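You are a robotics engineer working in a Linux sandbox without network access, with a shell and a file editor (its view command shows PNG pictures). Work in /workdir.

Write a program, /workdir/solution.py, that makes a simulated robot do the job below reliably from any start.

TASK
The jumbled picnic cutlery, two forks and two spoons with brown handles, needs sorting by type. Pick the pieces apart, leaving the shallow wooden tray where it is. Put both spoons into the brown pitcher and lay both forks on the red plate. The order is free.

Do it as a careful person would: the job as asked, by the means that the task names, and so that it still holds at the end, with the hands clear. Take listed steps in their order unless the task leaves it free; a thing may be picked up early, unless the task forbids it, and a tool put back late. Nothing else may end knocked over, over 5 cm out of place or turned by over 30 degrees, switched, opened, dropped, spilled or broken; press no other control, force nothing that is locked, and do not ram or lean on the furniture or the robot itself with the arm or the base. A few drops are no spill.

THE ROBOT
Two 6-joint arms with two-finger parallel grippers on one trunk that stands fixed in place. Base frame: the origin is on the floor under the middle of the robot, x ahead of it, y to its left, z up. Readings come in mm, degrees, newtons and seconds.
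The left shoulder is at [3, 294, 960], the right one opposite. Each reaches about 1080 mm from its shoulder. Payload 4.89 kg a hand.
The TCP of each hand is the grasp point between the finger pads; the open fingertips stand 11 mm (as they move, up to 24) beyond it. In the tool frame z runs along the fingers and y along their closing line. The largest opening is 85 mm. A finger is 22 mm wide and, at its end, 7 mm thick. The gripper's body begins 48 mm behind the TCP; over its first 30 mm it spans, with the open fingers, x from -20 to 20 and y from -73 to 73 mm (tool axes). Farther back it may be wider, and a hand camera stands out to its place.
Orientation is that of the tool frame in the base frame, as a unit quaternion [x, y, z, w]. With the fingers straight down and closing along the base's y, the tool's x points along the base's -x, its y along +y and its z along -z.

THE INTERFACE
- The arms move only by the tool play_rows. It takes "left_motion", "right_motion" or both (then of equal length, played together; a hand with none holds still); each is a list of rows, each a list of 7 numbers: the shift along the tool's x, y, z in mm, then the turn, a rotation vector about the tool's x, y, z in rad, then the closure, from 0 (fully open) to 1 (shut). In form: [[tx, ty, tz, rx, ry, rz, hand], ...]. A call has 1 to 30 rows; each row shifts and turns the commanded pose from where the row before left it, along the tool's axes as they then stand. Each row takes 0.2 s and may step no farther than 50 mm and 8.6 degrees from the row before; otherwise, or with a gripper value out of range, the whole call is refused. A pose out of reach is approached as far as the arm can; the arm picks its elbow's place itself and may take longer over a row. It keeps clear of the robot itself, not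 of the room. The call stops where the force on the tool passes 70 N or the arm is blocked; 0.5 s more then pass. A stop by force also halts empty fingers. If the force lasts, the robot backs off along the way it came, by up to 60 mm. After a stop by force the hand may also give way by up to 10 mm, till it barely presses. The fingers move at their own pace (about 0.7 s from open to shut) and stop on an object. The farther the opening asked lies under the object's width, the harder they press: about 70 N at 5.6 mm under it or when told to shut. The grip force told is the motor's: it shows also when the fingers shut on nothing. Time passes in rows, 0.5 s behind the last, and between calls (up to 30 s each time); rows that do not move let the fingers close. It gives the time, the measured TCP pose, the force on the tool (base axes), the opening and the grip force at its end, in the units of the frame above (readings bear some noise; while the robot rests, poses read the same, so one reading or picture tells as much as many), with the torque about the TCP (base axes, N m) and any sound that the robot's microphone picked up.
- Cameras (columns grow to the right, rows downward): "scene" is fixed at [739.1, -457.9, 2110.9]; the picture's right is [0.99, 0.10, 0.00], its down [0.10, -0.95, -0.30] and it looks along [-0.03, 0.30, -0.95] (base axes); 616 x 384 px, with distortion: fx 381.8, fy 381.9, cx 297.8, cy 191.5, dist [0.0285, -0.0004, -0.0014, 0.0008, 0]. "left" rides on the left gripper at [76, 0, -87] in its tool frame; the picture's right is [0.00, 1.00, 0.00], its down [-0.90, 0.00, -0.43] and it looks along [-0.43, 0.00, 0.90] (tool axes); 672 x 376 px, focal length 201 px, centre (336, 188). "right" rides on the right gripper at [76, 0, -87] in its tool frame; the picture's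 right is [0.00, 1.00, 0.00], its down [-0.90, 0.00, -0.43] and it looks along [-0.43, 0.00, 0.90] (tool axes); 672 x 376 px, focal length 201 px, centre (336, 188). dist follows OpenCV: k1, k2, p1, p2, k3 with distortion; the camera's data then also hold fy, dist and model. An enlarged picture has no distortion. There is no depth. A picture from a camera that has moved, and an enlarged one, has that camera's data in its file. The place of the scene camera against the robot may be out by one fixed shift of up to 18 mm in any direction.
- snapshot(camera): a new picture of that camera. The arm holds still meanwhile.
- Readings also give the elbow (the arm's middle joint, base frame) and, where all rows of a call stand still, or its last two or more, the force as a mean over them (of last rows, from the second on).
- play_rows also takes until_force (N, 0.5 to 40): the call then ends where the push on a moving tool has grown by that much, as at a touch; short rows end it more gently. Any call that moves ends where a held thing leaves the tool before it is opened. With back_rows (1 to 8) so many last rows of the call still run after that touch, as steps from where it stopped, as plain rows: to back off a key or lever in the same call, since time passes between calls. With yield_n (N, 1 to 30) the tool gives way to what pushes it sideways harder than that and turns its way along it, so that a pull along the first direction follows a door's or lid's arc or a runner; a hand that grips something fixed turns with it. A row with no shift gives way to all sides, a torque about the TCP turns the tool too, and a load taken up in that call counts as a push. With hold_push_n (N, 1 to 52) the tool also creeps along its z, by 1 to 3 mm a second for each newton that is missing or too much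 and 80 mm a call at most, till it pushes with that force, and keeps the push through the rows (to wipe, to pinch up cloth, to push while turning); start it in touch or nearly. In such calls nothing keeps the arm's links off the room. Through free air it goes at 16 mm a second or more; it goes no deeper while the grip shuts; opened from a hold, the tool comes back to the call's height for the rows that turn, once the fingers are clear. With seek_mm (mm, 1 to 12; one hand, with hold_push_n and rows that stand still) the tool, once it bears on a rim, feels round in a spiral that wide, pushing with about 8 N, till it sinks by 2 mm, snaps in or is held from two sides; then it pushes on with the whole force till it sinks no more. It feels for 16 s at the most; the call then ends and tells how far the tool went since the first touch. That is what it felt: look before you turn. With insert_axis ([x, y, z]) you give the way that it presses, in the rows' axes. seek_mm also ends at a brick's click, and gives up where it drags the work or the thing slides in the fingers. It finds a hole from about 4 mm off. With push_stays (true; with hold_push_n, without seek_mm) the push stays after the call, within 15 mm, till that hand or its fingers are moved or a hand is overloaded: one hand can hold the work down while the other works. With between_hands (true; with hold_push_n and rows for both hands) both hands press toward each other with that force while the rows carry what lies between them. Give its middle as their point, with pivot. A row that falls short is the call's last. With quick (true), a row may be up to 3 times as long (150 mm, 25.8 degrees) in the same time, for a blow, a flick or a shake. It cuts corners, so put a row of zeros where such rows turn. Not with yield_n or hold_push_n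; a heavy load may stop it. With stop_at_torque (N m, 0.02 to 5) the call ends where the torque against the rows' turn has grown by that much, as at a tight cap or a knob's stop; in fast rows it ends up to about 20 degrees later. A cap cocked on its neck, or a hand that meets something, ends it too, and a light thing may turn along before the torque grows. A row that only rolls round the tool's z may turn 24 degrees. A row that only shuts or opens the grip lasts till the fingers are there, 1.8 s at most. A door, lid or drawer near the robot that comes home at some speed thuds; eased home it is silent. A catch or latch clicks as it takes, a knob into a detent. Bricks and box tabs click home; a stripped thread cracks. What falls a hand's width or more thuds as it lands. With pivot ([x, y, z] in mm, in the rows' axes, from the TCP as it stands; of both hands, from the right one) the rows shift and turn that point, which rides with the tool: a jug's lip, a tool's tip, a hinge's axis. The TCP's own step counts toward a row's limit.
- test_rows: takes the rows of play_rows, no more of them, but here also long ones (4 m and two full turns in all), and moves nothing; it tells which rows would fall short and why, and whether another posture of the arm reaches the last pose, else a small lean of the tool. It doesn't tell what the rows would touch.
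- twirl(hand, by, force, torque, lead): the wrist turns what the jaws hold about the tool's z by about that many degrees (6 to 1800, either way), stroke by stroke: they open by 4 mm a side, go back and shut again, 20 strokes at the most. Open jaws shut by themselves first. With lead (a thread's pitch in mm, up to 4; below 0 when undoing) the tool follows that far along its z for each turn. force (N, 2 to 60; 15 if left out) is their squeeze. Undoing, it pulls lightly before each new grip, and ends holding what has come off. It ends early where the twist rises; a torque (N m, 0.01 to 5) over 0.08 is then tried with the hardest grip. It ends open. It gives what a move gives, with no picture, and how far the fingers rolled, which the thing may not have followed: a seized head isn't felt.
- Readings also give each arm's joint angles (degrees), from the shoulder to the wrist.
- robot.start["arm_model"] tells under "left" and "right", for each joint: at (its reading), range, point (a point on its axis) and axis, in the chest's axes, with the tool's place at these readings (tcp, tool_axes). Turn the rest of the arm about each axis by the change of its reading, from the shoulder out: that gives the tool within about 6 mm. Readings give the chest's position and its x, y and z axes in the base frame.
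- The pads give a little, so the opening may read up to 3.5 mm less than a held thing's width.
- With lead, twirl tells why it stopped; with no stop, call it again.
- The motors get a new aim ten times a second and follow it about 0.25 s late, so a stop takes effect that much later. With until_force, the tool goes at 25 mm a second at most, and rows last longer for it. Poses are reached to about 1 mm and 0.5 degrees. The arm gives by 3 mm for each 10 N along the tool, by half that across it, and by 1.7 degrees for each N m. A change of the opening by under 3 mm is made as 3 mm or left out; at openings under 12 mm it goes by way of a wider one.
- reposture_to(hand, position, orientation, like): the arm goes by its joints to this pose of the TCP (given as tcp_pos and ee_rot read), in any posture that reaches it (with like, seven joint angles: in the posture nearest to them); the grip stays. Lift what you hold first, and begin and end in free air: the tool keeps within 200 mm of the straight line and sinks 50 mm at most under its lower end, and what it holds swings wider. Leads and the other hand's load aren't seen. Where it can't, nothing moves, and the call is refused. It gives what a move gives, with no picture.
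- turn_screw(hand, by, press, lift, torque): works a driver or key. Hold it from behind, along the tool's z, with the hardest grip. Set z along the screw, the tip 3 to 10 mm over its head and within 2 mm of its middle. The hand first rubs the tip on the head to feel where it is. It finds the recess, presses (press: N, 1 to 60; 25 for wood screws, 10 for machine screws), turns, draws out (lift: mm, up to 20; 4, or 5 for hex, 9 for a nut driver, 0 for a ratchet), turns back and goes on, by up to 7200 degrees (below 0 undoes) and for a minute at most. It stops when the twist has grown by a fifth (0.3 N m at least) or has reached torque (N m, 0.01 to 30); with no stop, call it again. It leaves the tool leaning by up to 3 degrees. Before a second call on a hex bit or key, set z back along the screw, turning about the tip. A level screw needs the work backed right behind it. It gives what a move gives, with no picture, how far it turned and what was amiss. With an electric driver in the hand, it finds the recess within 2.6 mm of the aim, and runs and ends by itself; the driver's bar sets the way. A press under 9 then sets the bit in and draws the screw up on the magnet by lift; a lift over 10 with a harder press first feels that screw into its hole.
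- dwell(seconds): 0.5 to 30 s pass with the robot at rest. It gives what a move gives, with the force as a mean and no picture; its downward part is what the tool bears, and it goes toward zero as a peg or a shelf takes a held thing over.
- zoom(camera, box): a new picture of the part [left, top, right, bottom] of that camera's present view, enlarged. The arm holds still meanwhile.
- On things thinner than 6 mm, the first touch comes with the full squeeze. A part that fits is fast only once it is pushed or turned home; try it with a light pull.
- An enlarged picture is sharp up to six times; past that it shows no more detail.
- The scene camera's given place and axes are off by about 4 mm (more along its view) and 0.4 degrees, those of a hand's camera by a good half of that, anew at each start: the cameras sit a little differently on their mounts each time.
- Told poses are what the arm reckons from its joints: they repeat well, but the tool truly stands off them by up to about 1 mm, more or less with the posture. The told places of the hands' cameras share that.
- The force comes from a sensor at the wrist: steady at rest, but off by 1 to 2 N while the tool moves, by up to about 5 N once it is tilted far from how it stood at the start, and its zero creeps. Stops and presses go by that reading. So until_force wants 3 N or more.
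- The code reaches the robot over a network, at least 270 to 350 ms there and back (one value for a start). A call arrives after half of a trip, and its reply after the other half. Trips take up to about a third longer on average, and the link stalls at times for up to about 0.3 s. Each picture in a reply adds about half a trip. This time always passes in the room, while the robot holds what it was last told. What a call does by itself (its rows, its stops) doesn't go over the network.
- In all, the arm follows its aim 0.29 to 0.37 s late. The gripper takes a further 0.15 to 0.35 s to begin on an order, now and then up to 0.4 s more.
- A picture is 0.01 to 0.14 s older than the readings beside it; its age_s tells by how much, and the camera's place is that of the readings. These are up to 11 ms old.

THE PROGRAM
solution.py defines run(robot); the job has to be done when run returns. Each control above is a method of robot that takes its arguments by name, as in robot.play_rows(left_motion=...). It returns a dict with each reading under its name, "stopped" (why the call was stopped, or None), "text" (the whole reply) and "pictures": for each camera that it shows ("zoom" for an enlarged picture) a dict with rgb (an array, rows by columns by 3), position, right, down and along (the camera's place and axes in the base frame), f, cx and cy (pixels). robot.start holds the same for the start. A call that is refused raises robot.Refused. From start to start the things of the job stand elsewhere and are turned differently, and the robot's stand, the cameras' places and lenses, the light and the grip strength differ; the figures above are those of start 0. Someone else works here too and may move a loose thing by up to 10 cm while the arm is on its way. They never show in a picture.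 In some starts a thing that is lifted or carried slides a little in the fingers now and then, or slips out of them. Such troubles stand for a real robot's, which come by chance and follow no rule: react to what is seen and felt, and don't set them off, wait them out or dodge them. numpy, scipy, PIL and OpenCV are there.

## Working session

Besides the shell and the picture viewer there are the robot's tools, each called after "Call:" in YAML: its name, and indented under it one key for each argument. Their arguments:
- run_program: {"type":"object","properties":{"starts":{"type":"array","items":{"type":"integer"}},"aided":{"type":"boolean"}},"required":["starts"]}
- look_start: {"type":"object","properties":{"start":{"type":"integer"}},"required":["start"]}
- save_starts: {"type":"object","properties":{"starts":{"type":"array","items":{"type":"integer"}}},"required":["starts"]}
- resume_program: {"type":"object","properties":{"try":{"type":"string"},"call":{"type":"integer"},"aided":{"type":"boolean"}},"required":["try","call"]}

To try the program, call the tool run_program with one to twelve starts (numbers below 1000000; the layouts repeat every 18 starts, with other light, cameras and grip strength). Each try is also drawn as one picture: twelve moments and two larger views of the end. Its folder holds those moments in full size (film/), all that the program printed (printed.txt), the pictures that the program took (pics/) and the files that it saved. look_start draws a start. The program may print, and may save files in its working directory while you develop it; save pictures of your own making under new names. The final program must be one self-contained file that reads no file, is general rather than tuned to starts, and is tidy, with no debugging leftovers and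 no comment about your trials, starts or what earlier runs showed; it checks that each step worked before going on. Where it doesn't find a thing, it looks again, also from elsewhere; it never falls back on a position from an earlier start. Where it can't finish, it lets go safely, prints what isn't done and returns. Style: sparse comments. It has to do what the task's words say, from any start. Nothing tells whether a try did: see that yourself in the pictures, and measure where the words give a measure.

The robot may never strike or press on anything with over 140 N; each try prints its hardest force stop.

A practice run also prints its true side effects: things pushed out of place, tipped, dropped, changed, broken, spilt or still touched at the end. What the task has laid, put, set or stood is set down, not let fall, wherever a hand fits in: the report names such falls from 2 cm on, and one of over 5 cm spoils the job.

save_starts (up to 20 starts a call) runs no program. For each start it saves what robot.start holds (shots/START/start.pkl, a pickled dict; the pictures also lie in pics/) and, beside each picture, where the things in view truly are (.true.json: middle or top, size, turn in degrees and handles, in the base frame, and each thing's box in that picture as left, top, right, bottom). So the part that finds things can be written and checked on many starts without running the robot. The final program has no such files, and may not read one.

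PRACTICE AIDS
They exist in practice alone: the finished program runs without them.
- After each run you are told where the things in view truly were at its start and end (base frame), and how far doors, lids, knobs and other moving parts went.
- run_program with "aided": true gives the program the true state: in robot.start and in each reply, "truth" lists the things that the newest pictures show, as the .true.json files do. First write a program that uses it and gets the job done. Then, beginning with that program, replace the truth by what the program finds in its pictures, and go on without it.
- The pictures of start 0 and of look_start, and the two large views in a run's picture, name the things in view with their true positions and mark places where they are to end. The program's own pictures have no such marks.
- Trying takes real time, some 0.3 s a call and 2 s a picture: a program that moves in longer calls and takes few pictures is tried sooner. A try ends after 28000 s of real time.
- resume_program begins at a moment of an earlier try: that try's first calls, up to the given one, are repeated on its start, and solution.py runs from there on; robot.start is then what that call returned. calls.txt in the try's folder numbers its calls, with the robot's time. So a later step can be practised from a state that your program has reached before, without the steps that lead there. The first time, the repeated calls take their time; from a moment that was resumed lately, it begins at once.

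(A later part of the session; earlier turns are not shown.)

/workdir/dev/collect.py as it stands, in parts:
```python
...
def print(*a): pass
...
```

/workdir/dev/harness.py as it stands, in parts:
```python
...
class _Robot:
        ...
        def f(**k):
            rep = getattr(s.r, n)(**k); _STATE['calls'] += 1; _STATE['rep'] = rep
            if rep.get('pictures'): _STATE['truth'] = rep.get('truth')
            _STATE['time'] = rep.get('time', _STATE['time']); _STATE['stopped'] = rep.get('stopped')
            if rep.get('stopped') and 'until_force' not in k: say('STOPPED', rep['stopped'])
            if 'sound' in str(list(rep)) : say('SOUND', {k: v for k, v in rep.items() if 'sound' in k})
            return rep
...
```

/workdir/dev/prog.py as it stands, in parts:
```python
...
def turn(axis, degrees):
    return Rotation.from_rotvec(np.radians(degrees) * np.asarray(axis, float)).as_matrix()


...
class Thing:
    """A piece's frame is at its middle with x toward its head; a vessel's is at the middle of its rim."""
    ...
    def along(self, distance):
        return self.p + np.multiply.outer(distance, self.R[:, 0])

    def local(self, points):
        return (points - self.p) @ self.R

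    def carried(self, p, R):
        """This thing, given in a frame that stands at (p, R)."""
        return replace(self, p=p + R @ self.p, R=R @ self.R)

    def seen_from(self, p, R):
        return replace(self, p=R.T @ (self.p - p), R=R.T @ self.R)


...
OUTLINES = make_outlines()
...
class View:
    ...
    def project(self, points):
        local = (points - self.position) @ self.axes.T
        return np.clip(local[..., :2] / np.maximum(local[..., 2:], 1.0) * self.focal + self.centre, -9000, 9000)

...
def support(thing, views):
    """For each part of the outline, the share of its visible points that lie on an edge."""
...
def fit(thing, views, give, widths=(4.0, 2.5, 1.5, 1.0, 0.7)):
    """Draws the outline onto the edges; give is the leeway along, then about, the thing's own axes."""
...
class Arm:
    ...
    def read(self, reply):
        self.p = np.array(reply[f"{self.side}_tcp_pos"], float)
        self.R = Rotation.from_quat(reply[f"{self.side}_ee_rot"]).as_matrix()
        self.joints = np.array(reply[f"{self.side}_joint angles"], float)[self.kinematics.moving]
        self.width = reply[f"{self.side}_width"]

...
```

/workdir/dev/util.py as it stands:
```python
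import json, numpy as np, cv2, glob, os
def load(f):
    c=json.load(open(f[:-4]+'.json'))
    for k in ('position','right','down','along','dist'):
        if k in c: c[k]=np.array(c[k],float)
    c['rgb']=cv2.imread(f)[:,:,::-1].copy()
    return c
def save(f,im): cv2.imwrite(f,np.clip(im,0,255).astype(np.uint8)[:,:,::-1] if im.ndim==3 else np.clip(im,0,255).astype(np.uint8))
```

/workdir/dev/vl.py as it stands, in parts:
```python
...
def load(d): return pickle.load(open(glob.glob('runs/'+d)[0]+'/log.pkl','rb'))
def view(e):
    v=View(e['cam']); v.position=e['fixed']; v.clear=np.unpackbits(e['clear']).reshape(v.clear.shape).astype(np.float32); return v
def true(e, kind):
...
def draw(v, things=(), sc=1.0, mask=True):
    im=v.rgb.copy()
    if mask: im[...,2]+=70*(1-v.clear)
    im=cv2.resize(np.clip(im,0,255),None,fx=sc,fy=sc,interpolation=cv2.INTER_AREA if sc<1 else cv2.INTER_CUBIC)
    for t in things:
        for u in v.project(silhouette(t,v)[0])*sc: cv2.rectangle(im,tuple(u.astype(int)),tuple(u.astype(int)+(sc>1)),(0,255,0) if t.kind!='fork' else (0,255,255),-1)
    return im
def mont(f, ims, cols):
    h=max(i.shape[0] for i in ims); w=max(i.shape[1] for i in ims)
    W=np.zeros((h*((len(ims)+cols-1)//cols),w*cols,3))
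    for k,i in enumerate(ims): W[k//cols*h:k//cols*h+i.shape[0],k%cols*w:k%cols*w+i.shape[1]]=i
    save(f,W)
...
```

```bash
cd /workdir && cat > dev/t26.py <<'EOF'
exec(open('dev/vl.py').read())
L=load('010_start15')
for i,e in enumerate(L[:26]):
    print(i,e['tag'],e['p'],'lean %.0f'%np.degrees(np.arccos(-e['R'][2,2])),[(t['name'][:7],t['centre'],t['yaw'],t['tilt']) for t in e['truth'] or [] if 'pitcher' in t['name'] or ('spoon' in t['name'] and t['centre'][2]>930)])
mont('tmp.png',[draw(view(L[i]),mask=False,sc=0.9) for i in (22,23,24)]+[cv2.imread('runs/010_start15/film/07_169s.png')[:,:,::-1]],2)
EOF
python3 dev/t26.py
```

```text
0 survey [ 649.7  200.5 1330.3] lean 28 [('brown p', [1007.0, 225.0, 975.0], -45.0, 0)]
1 survey [ 650.2 -199.2 1329.6] lean 28 [('brown p', [1007.0, 225.0, 975.0], -45.0, 0)]
2 inspect [ 678.4   87.  1104. ] lean 32 [('brown p', [1007.0, 225.0, 975.0], -45.0, 0)]
3 inspect [ 679.3  -12.1 1103.5] lean 32 [('brown p', [1007.0, 225.0, 975.0], -45.0, 0)]
4 pick [ 750.9  -67.3 1026. ] lean 45 [('brown p', [1007.0, 225.0, 975.0], -45.0, 0)]
5 pick [732.8 -19.1 956.5] lean 45 [('brown p', [1007.0, 225.0, 975.0], -45.0, 0)]
6  [ 733.6  -18.9 1000.1] lean 45 [('brown p', [1007.0, 225.0, 975.0], -45.0, 0), ('spoon', [805.0, 6.0, 978.0], 20.0, 4)]
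7 put_in_pitcher [ 849.8  275.8 1255.6] lean 40 [('brown p', [1007.0, 225.0, 975.0], -45.0, 0), ('spoon', [865.0, 273.0, 1177.0], -168.0, 89)]
8 put_in_pitcher [ 849.8  275.8 1255.6] lean 40 [('brown p', [1007.0, 225.0, 975.0], -45.0, 0), ('spoon', [865.0, 273.0, 1177.0], -168.0, 89)]
9 put_in_pitcher [ 985.9  264.  1164.1] lean 36 [('brown p', [1007.0, 225.0, 975.0], -45.0, 0), ('spoon', [995.0, 262.0, 1084.0], 179.0, 84)]
10 inspect [ 674.6   90.1 1105.6] lean 32 [('brown p', [1007.0, 225.0, 975.0], -45.0, 0), ('spoon', [989.0, 242.0, 960.0], 168.0, 47)]
11 inspect [ 677.6  -12.1 1105.7] lean 32 [('brown p', [1007.0, 225.0, 975.0], -45.0, 0), ('spoon', [989.0, 242.0, 960.0], 168.0, 47)]
12 pick [ 748.     1.7 1030. ] lean 45 [('brown p', [1007.0, 225.0, 975.0], -45.0, 0), ('spoon', [989.0, 242.0, 960.0], 168.0, 47)]
13 pick [731.4  48.7 959.1] lean 45 [('brown p', [1007.0, 225.0, 975.0], -45.0, 0), ('spoon', [989.0, 242.0, 960.0], 168.0, 47)]
14  [ 738.9   50.8 1000.9] lean 45 [('spoon', [811.0, 75.0, 977.0], 19.0, 4), ('brown p', [1007.0, 225.0, 975.0], -45.0, 0), ('spoon', [989.0, 242.0, 960.0], 168.0, 47)]
15 put_in_pitcher [ 847.8  240.7 1254.5] lean 52 [('spoon', [879.0, 238.0, 1180.0], -3.0, 100), ('brown p', [1007.0, 225.0, 975.0], -45.0, 0), ('spoon', [989.0, 242.0, 960.0], 168.0, 47)]
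16 put_in_pitcher [ 847.8  240.7 1254.5] lean 52 [('spoon', [879.0, 238.0, 1180.0], -3.0, 100), ('brown p', [1007.0, 225.0, 975.0], -45.0, 0), ('spoon', [989.0, 242.0, 960.0], 168.0, 47)]
17  [ 985.6  233.5 1300.7] lean 46 [('spoon', [1010.0, 231.0, 1224.0], -4.0, 94), ('brown p', [1012.0, 224.0, 975.0], -45.0, 0), ('spoon', [993.0, 241.0, 960.0], 169.0, 47)]
18 put_in_pitcher [ 848.1  241.7 1256.2] lean 49 [('spoon', [876.0, 239.0, 1180.0], -3.0, 97), ('brown p', [1012.0, 224.0, 975.0], -45.0, 0), ('spoon', [993.0, 241.0, 960.0], 169.0, 47)]
19 put_in_pitcher [ 848.1  241.7 1256.2] lean 49 [('spoon', [876.0, 239.0, 1180.0], -3.0, 97), ('brown p', [1012.0, 224.0, 975.0], -45.0, 0), ('spoon', [993.0, 241.0, 960.0], 169.0, 47)]
20  [ 986.1  233.5 1314.4] lean 52 [('spoon', [1018.0, 230.0, 1240.0], -4.0, 100), ('brown p', [1017.0, 224.0, 975.0], -44.0, 0), ('spoon', [998.0, 241.0, 960.0], 169.0, 47)]
21 put_in_pitcher [ 857.   269.2 1257.7] lean 47 [('spoon', [883.0, 267.0, 1181.0], -1.0, 96), ('brown p', [1017.0, 224.0, 975.0], -44.0, 0), ('spoon', [998.0, 241.0, 960.0], 169.0, 47)]
22 put_in_pitcher [ 857.   269.2 1257.7] lean 47 [('spoon', [883.0, 267.0, 1181.0], -1.0, 96), ('brown p', [1017.0, 224.0, 975.0], -44.0, 0), ('spoon', [998.0, 241.0, 960.0], 169.0, 47)]
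23 put_in_pitcher [1005.   261.2 1169.8] lean 41 [('spoon', [1022.0, 259.0, 1091.0], 174.0, 89), ('brown p', [1017.0, 224.0, 975.0], -44.0, 0), ('spoon', [998.0, 241.0, 960.0], 169.0, 47)]
24 count_spoons [ 979.6  239.1 1180.6] lean 41 [('spoon', [1062.0, 235.0, 966.0], 153.0, 54), ('brown p', [1085.0, 210.0, 975.0], -53.0, 0), ('spoon', [1073.0, 227.0, 965.0], 162.0, 52)]
25 inspect [ 676.2   88.6 1105.5] lean 32 [('spoon', [1062.0, 235.0, 966.0], 153.0, 54), ('brown p', [1085.0, 210.0, 975.0], -53.0, 0), ('spoon', [1073.0, 227.0, 965.0], 162.0, 52)]
```

View /workdir/tmp.png

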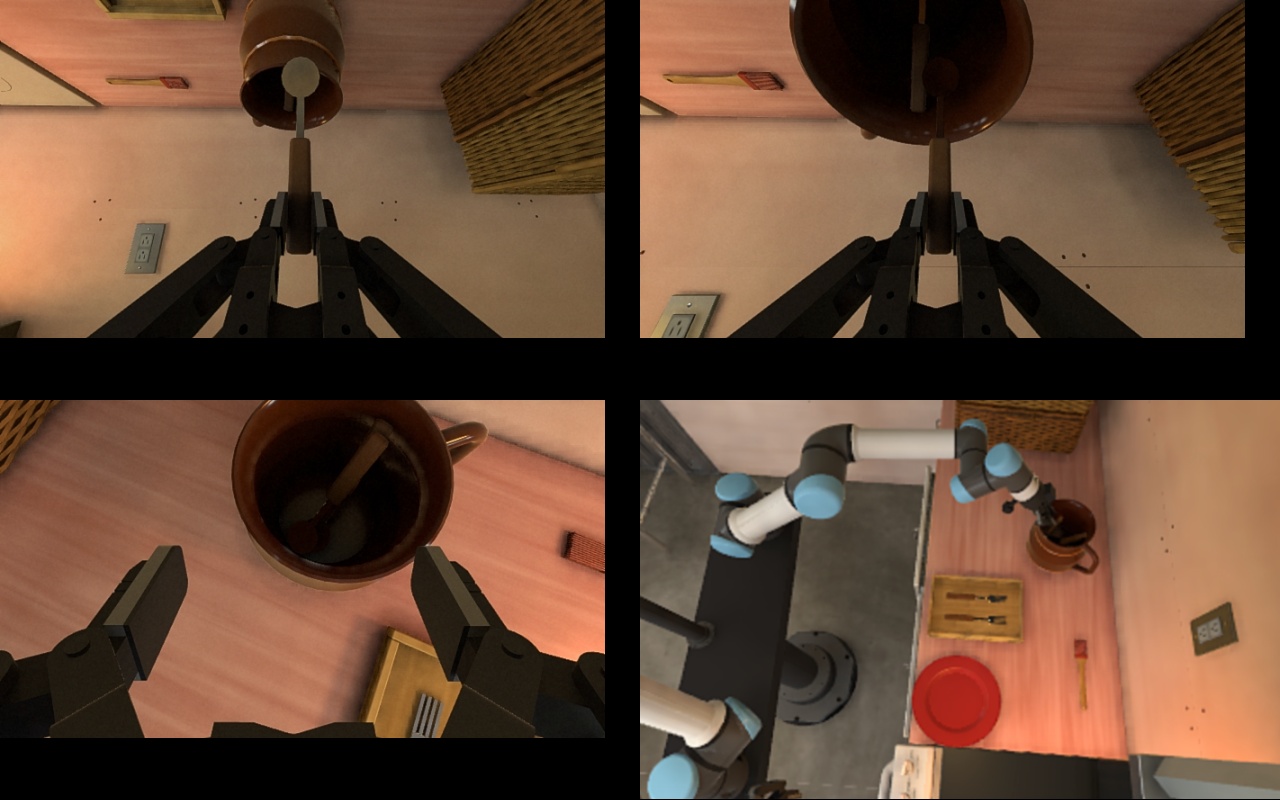

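```bash
cd /workdir && grep -v '# pic' runs/010_start9/out.txt | cut -c1-250 | awk 'NR>8' | grep -v 'find_vessel \(plate\|tray\)\|back_off\|park' | awk '!/did not come|lay_on_plate|off \[.* [3-9][0-9]\.[0-9]\]/ || c++<8' | head -90
```

```text
= choose_grasp Grasp(left lean45 side0 p[681. -66. 928.] open26 room3.5)
> pick spoon[747.4 -26.  906.3] h30.9 p3.0 r4 s0.91 err[ 0.  1. -1.] Grasp(left lean45 side0 p[681. -66. 928.] open26 room3.5) t=21
  = measure spoon[746.9 -26.9 909.3] h30.9 p5.3 r1 s0.75 err[-0.  0.  2.] last [98. 99. 99. 67.] counter 880.9
  ~ follow {'until_force': 4} False off [0.3 0.3 1. ] F [-0.6, 0.9, 0.9]
  STOPPED stopped in row 5 (left hand): the held thing left the tool; the commanded pose is now the measured one
  !! follow left to [ 681.  -66. 1002.] at [ 680.  -66. 1001.] q [  40.   40.   72.  129.  132. -116.] the spoon left the fingers | stopped in row 5 (left hand): the held thing left the tool; the commanded pose is now the measured one
  !! pick Trouble('the spoon left the fingers')
> inspect tray t=40
  = find_pieces [spoon[738.2 -47.9 900.4] h20.0 p-2.3 r6 s0.90 err[1. 1. 0.]; fork[740.5  43.4 896.8] h5.8 p0.8 r2 s0.83 err[0. 0. 1.]; spoon[740.2  43.4 908.2] h30.1 p4.3 r1 s0.75 err[0. 1. 1.]; spoon[741.5 -27.1 898. ] h2.1 p3.8 r11 s0.68 err[ 4. 2
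= choose_grasp None
= choose_grasp Grasp(left lean45 side0 p[674.   5. 931.] open30 room3.7)
> pick spoon[740.2  43.4 908.2] h30.1 p4.3 r1 s0.75 err[0. 1. 1.] Grasp(left lean45 side0 p[674.   5. 931.] open30 room3.7) t=46
  = measure spoon[740.2  42.6 909.3] h30.2 p5.4 r0 s0.79 err[0. 1. 2.] last [99. 99. 98. 65.] counter 880.6
  ~ follow {'until_force': 4} False off [-0.1 -0.3  0. ] F [-0.4, 0.5, 0.4]
= check_load left [43.6  0.1 65.5] droop 47.5 s0.77 w17.9
> put_in_pitcher left t=67
  = check_load left [42.9  0.1 66.8] droop 42.7 s0.89 w17.9
  = find_vessel pitcher pitcher[ 881.5  241.6 1065.6] h0.0 p0.0 r-0 s0.99
  = find_vessel pitcher pitcher[ 882.2  241.9 1065.6] h-0.0 p-0.0 r0 s0.99
  ~ follow {'until_force': 3} True off [-0.4 -0.4 23.7] F [0.1, -0.3, 0.7]
  = let_go 
> count_spoons t=101
  = find_vessel pitcher pitcher[ 883.5  242.7 1065.6] h-0.0 p-0.0 r0 s0.98
  = count_handles 2
> inspect tray t=108
  = find_pieces [spoon[738.1 -48.2 899.8] h20.0 p-2.3 r5 s0.91 err[ 1.  1. -0.]; fork[739.9  43.8 894.5] h5.2 p-1.1 r0 s0.85 err[-0.  1. -2.]; spoon[740.9 -27.2 898.1] h2.1 p3.5 r11 s0.69 err[ 4. 22. -2.]]
= choose_grasp None
= choose_grasp Grasp(right lean25 side0 p[712.  41. 915.] open30 room27.5)
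> pick fork[739.9  43.8 894.5] h5.2 p-1.1 r0 s0.85 err[-0.  1. -2.] Grasp(right lean25 side0 p[712.  41. 915.] open30 room27.5) t=114
  = measure fork[739.2  42.8 898.6] h5.5 p0.8 r-1 s0.93 err[-1. -0.  3.] last [98. 99. 99. 96.] counter 880.8
  ~ follow {'until_force': 4} False off [0.  0.1 0.1] F [0.2, 1.4, 2.1]
= check_load right [16.9  0.1 31. ] droop 59.6 s1.01 w17.9
> lay_on_plate right t=153
  = check_load right [17.1 -0.1 30.3] droop 59.6 s1.00 w17.9
  ~ follow {'until_force': 3} True off [-0.1 -0.3 24.1] F [0.4, 2.5, 2.3]
  !! lay_on_plate Trouble('the fork did not come to rest')
= check_load right [17.3 -0.  29.9] droop 59.3 s1.01 w17.9
> lay_on_plate right t=170
  = check_load right [17.   0.1 29.5] droop 59.1 s1.01 w17.9
  ~ follow {'until_force': 3} True off [ 0.5 -0.1 25.4] F [0.6, 1.5, 2.4]
  !! lay_on_plate Trouble('the fork did not come to rest')
= check_load right [17.5 -0.  29.5] droop 59.0 s1.01 w17.9
> lay_on_plate right t=186
  = check_load right [17.3 -0.1 29. ] droop 58.5 s1.01 w17.9
  ~ follow {'until_force': 3} True off [ 0.9  0.3 26.7] F [0.4, 2.2, 2.2]
  !! lay_on_plate Trouble('the fork did not come to rest')
= check_load right [17.4 -0.2 28.6] droop 58.6 s0.98 w17.9
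> lay_on_plate right t=201
  = check_load right [17.6  0.1 28.4] droop 58.5 s0.99 w17.9
  ~ follow {'until_force': 3} True off [ 0.2 -0.2 27.4] F [0.5, 2.2, 2.0]
  !! lay_on_plate Trouble('the fork did not come to rest')
= check_load right [17.8 -0.2 27.9] droop 58.4 s0.99 w17.9
  = check_load right [18.2 -0.1 27.9] droop 57.9 s1.00 w17.9
  ~ follow {'until_force': 3} True off [-0.2  0.2 28.9] F [0.8, 3.0, 2.4]
= check_load right [17.7 -0.3 27.1] droop 58.0 s0.99 w17.9
  = check_load right [18.7 -0.1 27.3] droop 57.1 s0.98 w17.9
= check_load right [18.6 -0.  27.3] droop 57.2 s1.01 w17.9
  = check_load right [18.1 -0.2 27.3] droop 57.4 s0.99 w17.9
  ~ follow {'until_force': 3} True off [-0.1 -0.  29.7] F [0.0, 2.2, 2.9]
= check_load right [17.7 -0.2 27.5] droop 57.4 s1.00 w17.9
> lay_in_tray right t=260
  ~ follow {'until_force': 3} True off [ 0.6 -0.3 24.8] F [0.6, 2.1, 1.9]
= check_load right [17.7  0.4 29. ] droop 56.9 s0.94 w17.9
> lay_in_tray right t=274
  ~ follow {'until_force': 3} True off [ 0.  -0.3 24.4] F [0.7, 1.7, 1.8]
= check_load right [17.   0.4 30. ] droop 56.9 s0.98 w17.9
> lay_in_tray right t=286
  ~ follow {'until_force': 3} True off [-0.3 -0.7 23.5] F [0.2, 2.0, 1.9]
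  = let_go 
> inspect tray t=297
  = find_pieces [spoon[738.5 -48.2 898.4] h20.4 p-3.3 r4 s0.93 err[ 2.  1. -2.]; fork[742.   34.6 893.7] h4.4 p-2.3 r2 s0.79 err[ 0.  2. -2.]; spoon[741.2 -27.1 897.2] h2.6 p1.9 r8 s0.60 err[ 4. 22. -3.]]
= choose_grasp None
= choose_grasp Grasp(right lean25 side0 p[714.  32. 914.] open30 room25.8)
> pick fork[742.   34.6 893.7] h4.4 p-2.3 r2 s0.79 err[ 0.  2. -2.] Grasp(right lean25 side0 p[714.  32. 914.] open30 room25.8) t=302
  = measure fork[741.5  33.2 894.7] h5.0 p-1.8 r-1 s0.91 err[-1.  0. -1.] last [93. 99. 99. 95.] counter 880.7
  ~ follow {'until_force': 4} True off [-0.3 -0.4  1.5] F [0.5, 0.8, 1.8]
= check_load right [16.6 -0.2 31.8] droop 67.5 s1.01 w17.9
  = check_load right [16.9  0.2 31.7] droop 61.9 s1.01 w17.9
  ~ follow {'until_force': 3} True off [-0.8 -0.3 19.9] F [0.7, 3.0, 1.5]
  = let_go 
> inspect plate t=340
  = find_pieces [fork[ 751.8 -297.   902.5] h-13.1 p-0.2 r-4 s0.91 err[-0.  1.  1.]]
> inspect tray t=346
  = find_pieces [spoon[738.1 -48.  899.9] h20.2 p-2.7 r4 s0.91 err[ 1.  1. -0.]; spoon[742.  -26.9 898.1] h2.4 p3.5 r8 s0.69 err[ 5. 22. -2.]]
= choose_grasp Grasp(left lean25 side0 p[701. -62. 920.] open23 room0.9)
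> pick spoon[738.1 -48.  899.9] h20.2 p-2.7 r4 s0.91 err[ 1.  1. -0.] Grasp(left lean25 side0 p[701. -62. 920.] open23 room0.9) t=353
  = measure spoon[738.5 -48.4 900.6] h19.9 p-1.1 r2 s0.81 err[1. 1. 1.] last [ 98. 100.  97.  58.] counter 881.0
  ~ follow {'until_force': 4} True off [0.1 0.5 8. ] F [-0.6, 0.6, 0.7]
  !! pick Trouble('the fingers met something beside the spoon')
> inspect tray t=388
```

```bash
cd /workdir && grep -v '# pic' runs/010_start1/out.txt | cut -c1-230 | grep -v 'find_vessel \(plate\|tray\)\|back_off\|park' | awk '/is not where/{f=1} f' | head -24;  grep -v '# pic' runs/010_start1/out.txt | cut -c1-200 | grep 'follow\|= measure' | tail -12
```

```text
  !! measure Trouble('the fork is not where it was')
  !! pick Trouble('the fork is not where it was')
> inspect tray t=192
  = find_pieces [fork[825.2 107.8 916.1] h-3.5 p1.2 r-7 s0.82 err[ 0. -1.  1.]; fork[835.7   1.6 914.4] h-2.3 p-0.9 r-0 s0.82 err[-0. -3. -1.]]
= choose_grasp Grasp(right lean25 side0 p[797. 110. 936.] open30 room25.5)
> pick fork[825.2 107.8 916.1] h-3.5 p1.2 r-7 s0.82 err[ 0. -1.  1.] Grasp(right lean25 side0 p[797. 110. 936.] open30 room25.5) t=198
  = measure fork[825.3 108.6 911.1] h-1.8 p-1.8 r-2 s0.93 err[ 0. -0. -4.] last [95. 99. 98. 92.] counter 899.9
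  ~ follow {'until_force': 4} True off [-0.1 -0.   4.3] F [0.8, 2.2, 0.8]
= check_load right [15.1  0.3 34. ] droop 67.5 s0.99 w18.0
> lay_on_plate right t=218
  = check_load right [16.2  0.5 32.2] droop 65.1 s1.03 w18.0
  ~ follow {'until_force': 3} True off [ 0.2  0.1 12.8] F [0.8, 2.4, -0.4]
  = let_go 
> inspect plate t=236
  = find_pieces [fork[ 874.7 -225.8  920.1] h-10.5 p-0.3 r-4 s0.88 err[-0. -3. -1.]; fork[ 878.5 -220.6  912.6] h-18.3 p-3.4 r-11 s0.62 err[ 4.  2. -8.]]
> inspect tray t=241
  = find_pieces [fork[834.9   1.8 915.4] h-2.3 p-1.0 r0 s0.84 err[-1. -3.  0.]]
= choose_grasp Grasp(right lean25 side0 p[807.   4. 937.] open23 room1.2)
> pick fork[834.9   1.8 915.4] h-2.3 p-1.0 r0 s0.84 err[-1. -3.  0.] Grasp(right lean25 side0 p[807.   4. 937.] open23 room1.2) t=248
  = measure fork[836.6   3.1 913.6] h-2.5 p-0.1 r0 s0.92 err[ 1. -2. -1.] last [ 97. 100.  99.  98.] counter 898.7
  ~ follow {'until_force': 4} True off [ 0.4 -0.2 14.1] F [0.9, 2.3, 0.3]
  !! pick Trouble('the fingers met something beside the fork')
> inspect tray t=264
  = find_pieces [fork[835.5   1.5 914.3] h-2.3 p-1.4 r0 s0.90 err[-1. -3. -1.]]
  = measure fork[838.4   3.2 913.4] h-2.5 p-0.4 r-0 s0.94 err[ 1. -2. -2.] last [ 98. 100.  99.  84.] counter 897.1
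  ~ follow {'until_force': 4} True off [ 0.  -0.1 14.3] F [0.5, 3.4, 0.5]
  = measure fork[837.8   2.9 914.5] h-2.5 p0.2 r-1 s0.94 err[-0. -2. -0.] last [ 96. 100.  99.  98.] counter 896.9
  ~ follow {'until_force': 4} True off [ 0.2  0.3 14.8] F [-0.2, 2.3, 0.8]
  = measure fork[837.9   2.7 915.4] h-2.5 p0.4 r0 s0.97 err[ 1. -2.  0.] last [ 98. 100.  99.  97.] counter 897.2
  ~ follow {'until_force': 4} True off [ 0.1  0.6 13.5] F [0.5, 3.1, 0.3]
  = measure fork[837.4   4.9 914.2] h-2.1 p-0.7 r-0 s0.92 err[-1. -0. -1.] last [ 99.  93. 100.  87.] counter 896.2
  ~ follow {'until_force': 4} False off [-0.4 -0.2  0.5] F [0.0, 1.2, 0.5]
  ~ follow {'until_force': 3} True off [ 0.1 -0.3 16.9] F [-0.1, 1.4, -0.1]
  = measure fork[827.5  72.7 911.9] h-1.6 p-1.5 r-0 s0.93 err[ 0. -0. -3.] last [94. 99. 98. 91.] counter 898.9
  ~ follow {'until_force': 4} True off [-0.1  0.4  3. ] F [0.0, 2.0, 0.7]
  ~ follow {'until_force': 3} True off [ 0.6 -0.4 13.2] F [0.4, 2.0, 1.7]
```

```bash
cd /workdir && for s in 7 6; do echo "=== $s"; grep -v '# pic' runs/010_start$s/out.txt | cut -c1-330 | grep -v 'find_vessel\|back_off\|park\|check_load\|choose_grasp\|^> inspect\|STOPPED' | awk 'NR>2' | head -34 | cut -c1-250; done; grep -v '# pic' runs/010_start9/out.txt | cut -c1-200 | grep -v 'find_vessel\|back_off\|park\|check_load' | awk '/t=388/{f=1} f' | head -12
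```

```text
=== 7
> pick spoon[827.9 -18.6 916. ] h28.3 p2.9 r3 s0.91 err[ 1.  0. -1.] Grasp(left lean45 side0 p[760. -55. 937.] open30 room3.3) t=22
  = measure spoon[827.7 -18.6 917.5] h28.1 p4.6 r1 s0.76 err[1. 0. 1.] last [97. 99. 98. 64.] counter 888.2
  ~ follow {'until_force': 4} False off [-0.  -0.2  0.3] F [-0.9, -0.7, 1.9]
> put_in_pitcher left t=42
  !! follow left to [ 815.  272. 1266.] at [ 762.  -44. 1136.] q [  34.   41.   51.  116.  128. -121.] the spoon left the fingers | stopped in row 5 (left hand): the held thing left the tool; the commanded pose is now the measured one
  !! put_in_pitcher Trouble('the spoon left the fingers')
  = find_pieces [fork[825.9 -20.7 904. ] h3.5 p-1.4 r-1 s0.80 err[-0.  0. -2.]; spoon[824.3  50.8 916.8] h27.4 p3.6 r1 s0.78 err[ 0.  1. -0.]; spoon[777.   -3.1 914.9] h12.5 p5.9 r-1 s0.77 err[ 1. -0. -1.]; spoon[780.7 -11.1 912.6] h19.4 p6.1 r-10 s0
> pick spoon[824.3  50.8 916.8] h27.4 p3.6 r1 s0.78 err[ 0.  1. -0.] Grasp(left lean45 side0 p[763.  19. 941.] open26 room3.7) t=53
  = measure spoon[824.3  50.5 917.5] h27.5 p4.6 r0 s0.77 err[0. 1. 0.] last [98. 99. 97. 56.] counter 889.5
  ~ follow {'until_force': 4} False off [-0.2 -0.2  0.1] F [-1.2, -0.7, 1.8]
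> put_in_pitcher left t=72
  ~ follow {'until_force': 3} True off [ 0.3  0.7 21.8] F [0.4, -0.8, 0.8]
  = let_go 
  !! follow left to [ 951.  237. 1242.] at [ 954.  236. 1223.] q [  1.  58.   1.  87.  82. -14.] the left arm did not get where it was sent | None
  !! put_in_pitcher Trouble('the left arm did not get where it was sent')
  = find_pieces [fork[823.7  52.  904.5] h2.4 p-1.1 r-0 s0.87 err[ 1.  1. -1.]; spoon[777.6  -5.4 916.2] h13.8 p5.9 r-0 s0.86 err[ 1. -0.  0.]; fork[826.3 -20.8 903.5] h3.8 p-1.6 r-0 s0.77 err[ 0.  0. -2.]; spoon[781.5 -13.7 912.3] h21.0 p5.0 r-9 s0.
> pick fork[823.7  52.  904.5] h2.4 p-1.1 r-0 s0.87 err[ 1.  1. -1.] Grasp(right lean25 side0 p[796.  51. 926.] open30 room5.1) t=120
  = measure fork[822.3  51.6 903.1] h2.2 p-1.8 r-1 s0.90 err[-1.  1. -3.] last [93. 99. 97. 98.] counter 889.6
  ~ follow {'until_force': 4} True off [-0.2  0.5  2.8] F [-0.3, 0.4, 0.9]
> lay_on_plate right t=161
  ~ follow {'until_force': 3} True off [ 0.2 -1.2 15.5] F [-0.2, 0.3, 0.6]
  = let_go 
  = find_pieces [fork[ 791.6 -286.8  909.4] h-13.1 p-0.6 r-3 s0.91 err[-0. -1. -3.]; spoon[ 660.3 -302.7  890.5] h93.6 p-0.5 r-17 s0.60 err[-117. -298.  -25.]; fork[ 795.3 -280.6  906.2] h-21.8 p-1.4 r-9 s0.59 err[ 3.  5. -6.]]
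  = find_pieces [spoon[775.8  -5.8 915.8] h13.8 p5.7 r-0 s0.75 err[-1. -1. -0.]; fork[823.9 -20.6 904.6] h3.3 p-0.9 r-0 s0.73 err[-2.  0. -1.]; spoon[779.9 -14.3 910.7] h21.1 p4.2 r-9 s0.59 err[ 3. -9. -5.]]
> pick spoon[ 660.3 -302.7  890.5] h93.6 p-0.5 r-17 s0.60 err[-117. -298.  -25.] Grasp(left lean25 side180 p[ 662. -331.  912.] open30 room32.2) t=193
  !! measure Trouble('the spoon is not where it was')
  !! pick Trouble('the spoon is not where it was')
  = find_pieces [spoon[777.7  -5.2 915. ] h13.9 p5.3 r0 s0.82 err[ 1. -0. -1.]; fork[826.  -20.3 904.1] h3.6 p-1.5 r-0 s0.71 err[ 0.  1. -2.]]
> pick spoon[777.7  -5.2 915. ] h13.9 p5.3 r0 s0.82 err[ 1. -0. -1.] Grasp(left lean45 side0 p[703. -24. 939.] open30 room7.7) t=243
  = measure spoon[778.   -5.2 916.1] h13.6 p7.3 r-2 s0.70 err[ 1. -0.  0.] last [ 99. 100.  97.  49.] counter 889.5
  ~ follow {'until_force': 4} False off [ 0.4  0.2 -0.7] F [-0.2, -0.7, 2.0]
> put_in_pitcher left t=261
  ~ follow {'until_force': 3} True off [-1.  -0.3  3.8] F [-0.1, -0.3, 0.7]
  !! put_in_pitcher Trouble("the spoon did not reach the pitcher's floor")
=== 6
> pick spoon[760.  -37.5 920. ] h23.1 p3.9 r0 s0.65 err[ 2.  1. -0.] Grasp(left lean45 side0 p[682. -71. 943.] open30 room3.6) t=21
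  = measure spoon[758.  -38.3 919.1] h23.5 p4.3 r1 s0.66 err[ 0. -0. -1.] last [94. 98. 86. 46.] counter 892.5
  ~ follow {'until_force': 4} False off [0.4 0.4 0.9] F [-0.6, 2.1, 0.2]
  = find_pieces [spoon[ 756.9 -108.8  919.1] h23.2 p3.0 r2 s0.88 err[-1.  0. -1.]; spoon[734.1 -60.  913.3] h19.2 p-1.6 r1 s0.67 err[0. 0. 0.]]
> pick spoon[ 756.9 -108.8  919.1] h23.2 p3.0 r2 s0.88 err[-1.  0. -1.] Grasp(left lean45 side0 p[ 686. -139.  938.] open26 room3.8) t=65
  = measure spoon[ 757.9 -108.9  919.6] h22.9 p4.2 r-0 s0.68 err[-0.  0. -0.] last [94. 98. 94. 54.] counter 891.8
  ~ follow {'until_force': 4} False off [-0.2 -0.1 -0.2] F [-1.5, 1.2, -0.1]
> put_in_pitcher left t=84
  ~ follow {'until_force': 3} True off [-0.8  0.  22.6] F [-0.9, 1.3, 0.9]
  = let_go 
> count_spoons t=118
  = count_handles 1
  = find_pieces [spoon[734.4 -60.4 911.5] h19.8 p-2.9 r1 s0.85 err[ 0. -0. -2.]; fork[ 757.3 -108.3  903.1] h0.3 p-3.5 r-1 s0.75 err[ 0. -0. -6.]]
> pick spoon[734.4 -60.4 911.5] h19.8 p-2.9 r1 s0.85 err[ 0. -0. -2.] Grasp(left lean45 side0 p[669. -82. 928.] open23 room3.6) t=132
  = measure spoon[735.2 -59.5 912.4] h18.8 p-1.5 r-2 s0.69 err[ 1.  0. -1.] last [94. 99. 87. 52.] counter 892.2
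  ~ follow {'until_force': 4} False off [ 0.3 -0.3  1.4] F [-0.6, 2.1, 2.6]
  !! follow left to [ 669.  -80. 1002.] at [669. -80. 991.] q [  40.   38.   79.  144.  128. -130.] the spoon left the fingers | stopped in row 5 (left hand): the held thing left the tool; the commanded pose is now the measured one
  !! pick Trouble('the spoon left the fingers')
  = find_pieces [fork[ 756.5 -107.1  901.5] h0.2 p-4.3 r2 s0.78 err[ 0. -0. -7.]; spoon[733.1 -57.1 912. ] h16.2 p-2.1 r-1 s0.70 err[ 0.  1. -2.]]
> pick spoon[733.1 -57.1 912. ] h16.2 p-2.1 r-1 s0.70 err[ 0.  1. -2.] Grasp(left lean45 side0 p[659. -78. 929.] open30 room4.7) t=156
  = measure spoon[733.6 -56.6 911.5] h15.8 p-2.4 r-2 s0.80 err[ 1.  1. -2.] last [82. 98. 85. 62.] counter 892.4
  ~ follow {'until_force': 4} True off [-0.3 -0.1  3.3] F [-1.4, 1.4, 0.8]
> put_in_pitcher left t=175
  ~ follow {'until_force': 3} True off [-0.4 -0.3 14.7] F [-1.7, 1.0, 0.9]
  = let_go 
> count_spoons t=210
  = count_handles 2
  = find_pieces [fork[757.4 -37.5 909.3] h-4.7 p2.2 r-4 s0.82 err[-1.  2.  0.]; fork[ 756.  -107.3  902.7] h0.3 p-4.3 r1 s0.75 err[-0. -0. -6.]]
> pick fork[757.4 -37.5 909.3] h-4.7 p2.2 r-4 s0.82 err[-1.  2.  0.] Grasp(right lean25 side0 p[730. -35. 930.] open30 room25.2) t=224
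  = measure fork[758.9 -37.8 906.6] h-3.3 p-1.6 r-0 s0.95 err[ 1.  1. -2.] last [96. 99. 98. 99.] counter 893.2
  ~ follow {'until_force': 4} False off [-0.   0.   2.5] F [-0.5, 0.1, 3.2]
> lay_on_plate right t=261
  ~ follow {'until_force': 3} True off [-0.2  0.  15. ] F [0.0, 0.2, 0.9]
  = let_go 
> inspect tray t=388
  = find_pieces [spoon[738.4 -48.6 899.6] h20.1 p-2.4 r5 s0.92 err[ 1.  1. -0.]; spoon[741.5 -27.6 897.4] h2.1 p4.1 r12 s0.69 err[ 4. 22. -3.]]
= choose_grasp Grasp(left lean25 side0 p[701. -62. 920.] open23 room1.0)
> pick spoon[738.4 -48.6 899.6] h20.1 p-2.4 r5 s0.92 err[ 1.  1. -0.] Grasp(left lean25 side0 p[701. -62. 920.] open23 room1.0) t=394
  = measure spoon[738.1 -49.2 902.2] h20.1 p-0.6 r1 s0.84 err[1. 1. 2.] last [ 99. 100.  97.  90.] counter 881.3
  ~ follow {'until_force': 4} True off [0.1 0.8 4.4] F [-0.4, 1.8, 0.6]
  STOPPED stopped in row 1 (left hand): the held thing left the tool; the commanded pose is now the measured one
  !! pick Trouble("the fingers did not close on the spoon's handle")
> inspect tray t=415
  = find_pieces [spoon[745.7 -69.9 894.5] h9.4 p-0.8 r3 s0.88 err[ 1.  0. -2.]; fork[747.1 -34.3 894.2] h4.7 p-1.4 r1 s0.88 err[ 1.  2. -2.]; spoon[788.8 -71.2 886.6] h-176.7 p2.5 r1 s0.63 err[44. -1.
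= choose_grasp None
= choose_grasp Grasp(right lean25 side0 p[679. -40. 914.] open26 room6.7)
```

```bash
cd /workdir && cat > dev/t27.py <<'EOF'
exec(open('dev/vl.py').read())
for d in sorted(glob.glob('runs/010_*')):
    L=load(d[5:]); out=[]; last=None
    for i,e in enumerate(L):
        if not e['load']: last=None; continue
        k=e['load'][0]; T=[t.seen_from(e['p'],e['R']) for t in true(e,k)]
        T=[t for t in T if np.linalg.norm(t.p)<110 and abs(t.p[1])<5]
        if not T: continue
        t=T[0]; droop=np.degrees(np.arctan2(t.R[0,0],t.R[2,0]))
        # where the axis passes the tool's z axis, and how far along the piece
        s=-t.p[0]/t.R[0,0]; z=t.p[2]+s*t.R[2,0]
        cur=np.array([droop,s,z])
        if last is None or np.any(np.abs(cur-last)>[2,2.5,2.5]): out.append(('| ' if last is None else '>')+'%s%d d%.0f s%.0f z%.0f'%(k[0],i,*cur)); last=cur
    print(d[9:],*out)
EOF
python3 dev/t27.py
```

```text
start0 | s6 d41 s-58 z26 >s7 d58 s-44 z46 >s9 d56 s-46 z44 | f15 d65 s-18 z25 | s25 d41 s-60 z22 >s26 d66 s-43 z49 >s28 d53 s-49 z37 >s29 d62 s-44 z46 >s32 d54 s-49 z37 >s33 d62 s-45 z46 >s34 d50 s-52 z32 >s37 d56 s-48 z40 >s38 d61 s-44 z46 >s40 d48 s-53 z31 | f45 d65 s-19 z24 | f50 d65 s-19 z24
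start1 | s6 d41 s-54 z29 >s7 d54 s-45 z43 >s9 d42 s-55 z29 | s15 d41 s-53 z30 | f28 d65 s-17 z25 | f126 d-78 s-70 z21 | f131 d65 s-17 z24
start11 | s6 d41 s-59 z25 | f15 d65 s-18 z24 | s25 d42 s-60 z24 | f34 d65 s-19 z23
start13 | s6 d41 s-57 z28 >s7 d51 s-46 z41 >s9 d41 s-56 z28 | s14 d41 s-55 z30 >s15 d45 s-50 z37 >s17 d41 s-54 z32 | f23 d65 s-18 z23 | f33 d65 s-18 z24 >f36 d61 s-19 z23
start14 | s6 d41 s-60 z24 | s15 d41 s-54 z31 | f28 d65 s-18 z24 | f38 d65 s-19 z24
start15 | s6 d41 s-58 z26 | s14 d41 s-56 z28 >s15 d62 s-44 z50 >s17 d50 s-50 z39 >s18 d56 s-47 z45 >s20 d62 s-44 z50 >s21 d53 s-48 z42 >s23 d42 s-58 z28 | f33 d65 s-69 z25 | f43 d65 s-19 z25
start16 | s6 d41 s-54 z29 | f15 d65 s-19 z23 | s25 d41 s-60 z22 | f34 d65 s-18 z23
start17 | s6 d42 s-56 z31 >s7 d56 s-46 z46 >s9 d50 s-50 z40 | f15 d65 s-19 z23 >f18 d61 s-20 z21 | s25 d41 s-60 z25 >s26 d54 s-50 z41 >s28 d57 s-49 z43 | f34 d65 s-19 z23
start4 | s6 d41 s-57 z27 | f15 d65 s-19 z23 | s25 d41 s-66 z23 | f34 d65 s-19 z24
start6 | s10 d41 s-62 z21 >s11 d49 s-50 z37 >s13 d39 s-61 z23 | s23 d43 s-59 z25 >s24 d48 s-53 z32 | f32 d65 s-18 z24 | f46 d64 s-18 z23
start7 | s6 d42 s-54 z31 | s11 d42 s-48 z29 >s12 d54 s-33 z54 >s14 d36 s-46 z36 | f19 d65 s-19 z24 | s33 d38 s-60 z23 >s34 d40 s-57 z26 >s36 d48 s-51 z35 >s37 d45 s-55 z29 >s39 d50 s-50 z37 >s40 d41 s-61 z24 >s42 d44 s-58 z29 >s43 d49 s-59 z27 >s44 d45 s-63 z22 >s47 d59 s-62 z21 | s52 d44 s-57 z27 >s53 d44 s-51 z39 >s55 d38 s-57 z31 >s56 d52 s-60 z28 | f65 d65 s-19 z23 >f66 d62 s-18 z27 >f68 d59 s-18 z28
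start9 | s10 d41 s-64 z29 >s13 d41 s-68 z29 | f19 d63 s-17 z28 >f20 d56 s-18 z25 >f28 d54 s-18 z24 >f37 d52 s-20 z23 >f41 d54 s-17 z27 | f47 d65 s-19 z24 >f48 d64 s-18 z27 >f50 d60 s-19 z25 | f65 d65 s-31 z23 >f66 d62 s-29 z26 >f68 d58 s-31 z23
```

```bash
cd /workdir && cat >> dev/vl.py <<'EOF'
def droop_of(t): return np.degrees(np.arctan2(t.R[0,0],t.R[2,0]))
def true_load(e):
    k,p0,R0=e['load']; best=None
    for t in e['truth'] or []:
        if k not in t['name']: continue
        p=(np.array(t['centre'])-e['p'])@e['R']
        if np.linalg.norm(p)>120 or abs(p[1])>5: continue
        for d in np.arange(0,180,0.25):
            R=turn([0,1,0],d-90)@turn([1,0,0],180); W=e['R']@R
            tilt=np.degrees(np.arccos(np.clip(W[2,2],-1,1)))
            miss=np.linalg.norm(np.cross(np.array([-4,0,19])-p,R[:,0]))
            c=abs(tilt-t['tilt'])+0.1*miss
            if best is None or c<best[0]: best=(c,Thing(k,p,R))
    return best and best[0]<2.5 and best[1]
EOF
cat > dev/t27.py <<'EOF'
exec(open('dev/vl.py').read())
S=[]
for d in sorted(glob.glob('runs/010_*')+glob.glob('runs/008_*')):
    L=load(d[5:]); out=[]; last=None
    for i,e in enumerate(L):
        if not e['load']: last=None; continue
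        t=true_load(e)
        if not t: continue
        c=t.local(np.array([-4,0,19.])); cur=np.array([droop_of(t),c[0],c[2]])
        if e['cam']['f']>205 and e['tag'] in ('','put_in_pitcher','lay_on_plate'): S.append((d[5:],i,e,t.p,t.R,last is None))
        if last is None or np.any(np.abs(cur-last)>[2,2.5,2.5]): out.append(('| ' if last is None else '>')+'%s%d d%.0f s%.0f n%.0f'%(t.kind[0],i,*cur)); last=cur
    print(d[9:],*out)
pickle.dump(S,open('dev/inhand.pkl','wb')); print(len(S))
EOF
python3 dev/t27.py
```

```text
start2 | s6 d41 s-66 n3 >s7 d29 s-68 n4 | s15 d41 s-66 n2 | f24 d65 s-25 n3 | f34 d64 s-25 n8
start0 | s6 d41 s-66 n2 | f15 d65 s-24 n4 | s25 d41 s-65 n-1 | f45 d65 s-25 n3 | f50 d65 s-25 n3
start1 | s6 d42 s-64 n4 | s15 d41 s-64 n4 | f28 d65 s-24 n4 | f126 d102 s67 n3 | f131 d65 s-23 n3
start11 | s6 d41 s-66 n1 | f15 d65 s-23 n3 | s25 d42 s-66 n0 >s26 d42 s-68 n-0 | f34 d65 s-24 n2
start13 | s6 d41 s-66 n3 | s14 d41 s-66 n4 | f23 d65 s-23 n2 | f33 d65 s-24 n3 >f36 d61 s-24 n2
start14 | s6 d41 s-66 n0 | s15 d42 s-66 n5 | f28 d65 s-24 n3 | f38 d65 s-24 n3
start15 | s6 d41 s-65 n1 | s14 d41 s-66 n3 | f33 d65 s-76 n4 | f43 d65 s-25 n4
start16 | s6 d41 s-65 n4 | f15 d65 s-24 n2 | s25 d41 s-65 n-1 | f34 d65 s-24 n2
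start17 | s6 d42 s-67 n5 | f15 d65 s-24 n2 >f18 d61 s-24 n0 | s25 d41 s-67 n1 | f34 d65 s-24 n2
start4 | s6 d41 s-65 n2 | f15 d65 s-24 n2 | s25 d41 s-71 n-0 | f34 d65 s-24 n3
start6 | s10 d41 s-67 n-1 | s23 d43 s-66 n1 >s24 d48 s-65 n7 | f32 d64 s-24 n2 | f46 d64 s-24 n2
start7 | s6 d42 s-66 n5 | s11 d42 s-58 n4 >s12 d37 s-62 n7 | f19 d65 s-25 n3 | s33 d38 s-66 n-1 >s36 d40 s-65 n0 >s40 d41 s-68 n-0 >s43 d45 s-67 n-1 >s47 d58 s-67 n-1 | s52 d44 s-65 n2 >s53 d38 s-69 n4 >s56 d52 s-68 n5 | f65 d65 s-25 n2 >f66 d62 s-25 n6 >f68 d59 s-26 n5
start9 | s10 d41 s-74 n3 >s13 d41 s-78 n3 | f19 d63 s-24 n6 >f20 d56 s-25 n3 >f28 d54 s-25 n2 >f37 d52 s-25 n1 >f41 d55 s-25 n5 | f47 d65 s-24 n3 >f48 d64 s-25 n5 >f50 d60 s-25 n3 | f65 d65 s-36 n2 >f66 d62 s-36 n4 >f68 d58 s-36 n1
143
```

```bash
cd /workdir && cat > dev/t28.py <<'EOF'
exec(open('dev/vl.py').read())
S=pickle.load(open('dev/inhand.pkl','rb'))
base={k:v.copy() for k,v in OUTLINES.items()}
def setcross(h):
    for k in ('spoon','fork'):
        o=base[k].copy(); m=(o[:,6]==3)&(o[:,0]<0); o[m,5]=h; OUTLINES[k]=o
V=[view(s[2]) for s in S]
for h in (5.5,4,3,2):
    setcross(h)
    for kind in ('spoon','fork'):
        E=[]
        for (d,i,e,p,R,first),v in zip(S,V):
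            if e['load'][0]!=kind or droop_of(Thing(kind,p,R))>90: continue
            t=Thing(kind,p,R); f=fit(t.carried(e['p'],e['R']),[v],[4,2,2,0,4,2],(3,2,1.2,0.7)); sup=support(f,[v]); f=f.seen_from(e['p'],e['R'])
            c=lambda x:x.local(np.array([-4,0,19.]))
            E.append([droop_of(f)-droop_of(t),*(c(f)-c(t))[[0,2]],*t.local(f.along(95))[[0,2]]-[95,0],*sup*100])
        E=np.array(E); print(h,kind,len(E),'droop,s,n,tipx,tipz mean',E.mean(0).round(1),'sd',E.std(0).round(1)[:5])
ims=[]
setcross(3)
for (d,i,e,p,R,first),v in list(zip(S,V))[::24]:
    t=Thing(e['load'][0],p,R).carried(e['p'],e['R']); im=draw(v,[t],2,mask=False); u=v.project(t.along(np.array([0.])))[0]*2
    ims.append(im[:,int(u[0])-100:int(u[0])+100])
mont('tmp.png',ims,6)
EOF
python3 dev/t28.py
```

```text
5.5 spoon 72 droop,s,n,tipx,tipz mean [-1.1 -1.6 -1.4  1.6 -1.7 98.8 98.4 91.7  8.7] sd [0.8 1.2 0.9 1.2 1.5]
5.5 fork 70 droop,s,n,tipx,tipz mean [ 1.4  0.3 -0.5 -0.5  3.4  4.7 98.1 90.1 97. ] sd [3.2 0.6 1.4 0.6 5.6]
4 spoon 72 droop,s,n,tipx,tipz mean [-0.9 -1.4 -1.2  1.4 -1.5 98.8 98.3 91.4 20.2] sd [0.8 1.3 1.  1.3 1.6]
4 fork 70 droop,s,n,tipx,tipz mean [ 1.4  0.3 -0.4 -0.4  3.4  4.7 98.1 90.1 97. ] sd [3.2 0.6 1.4 0.6 5.6]
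3 spoon 72 droop,s,n,tipx,tipz mean [-0.8 -1.1 -1.   1.1 -1.2 98.9 98.3 91.3 51.9] sd [0.9 1.4 1.1 1.3 1.6]
3 fork 70 droop,s,n,tipx,tipz mean [ 1.4  0.3 -0.4 -0.4  3.4  4.7 98.1 90.1 97. ] sd [3.2 0.5 1.4 0.6 5.6]
2 spoon 72 droop,s,n,tipx,tipz mean [-0.8 -1.  -1.   1.  -1.2 98.9 98.4 91.4 79.3] sd [0.8 1.3 1.  1.3 1.6]
2 fork 70 droop,s,n,tipx,tipz mean [ 1.4  0.3 -0.4 -0.4  3.3  4.6 98.1 90.1 97. ] sd [3.2 0.5 1.4 0.6 5.6]
```

View /workdir/tmp.png

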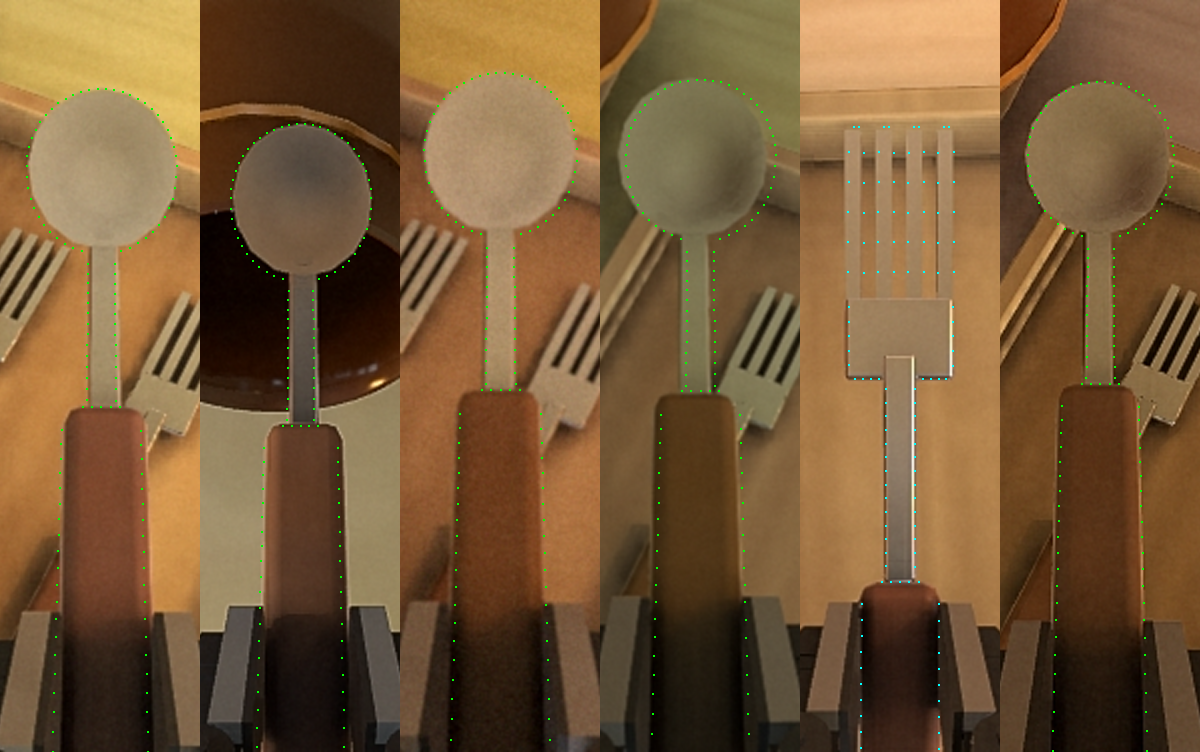

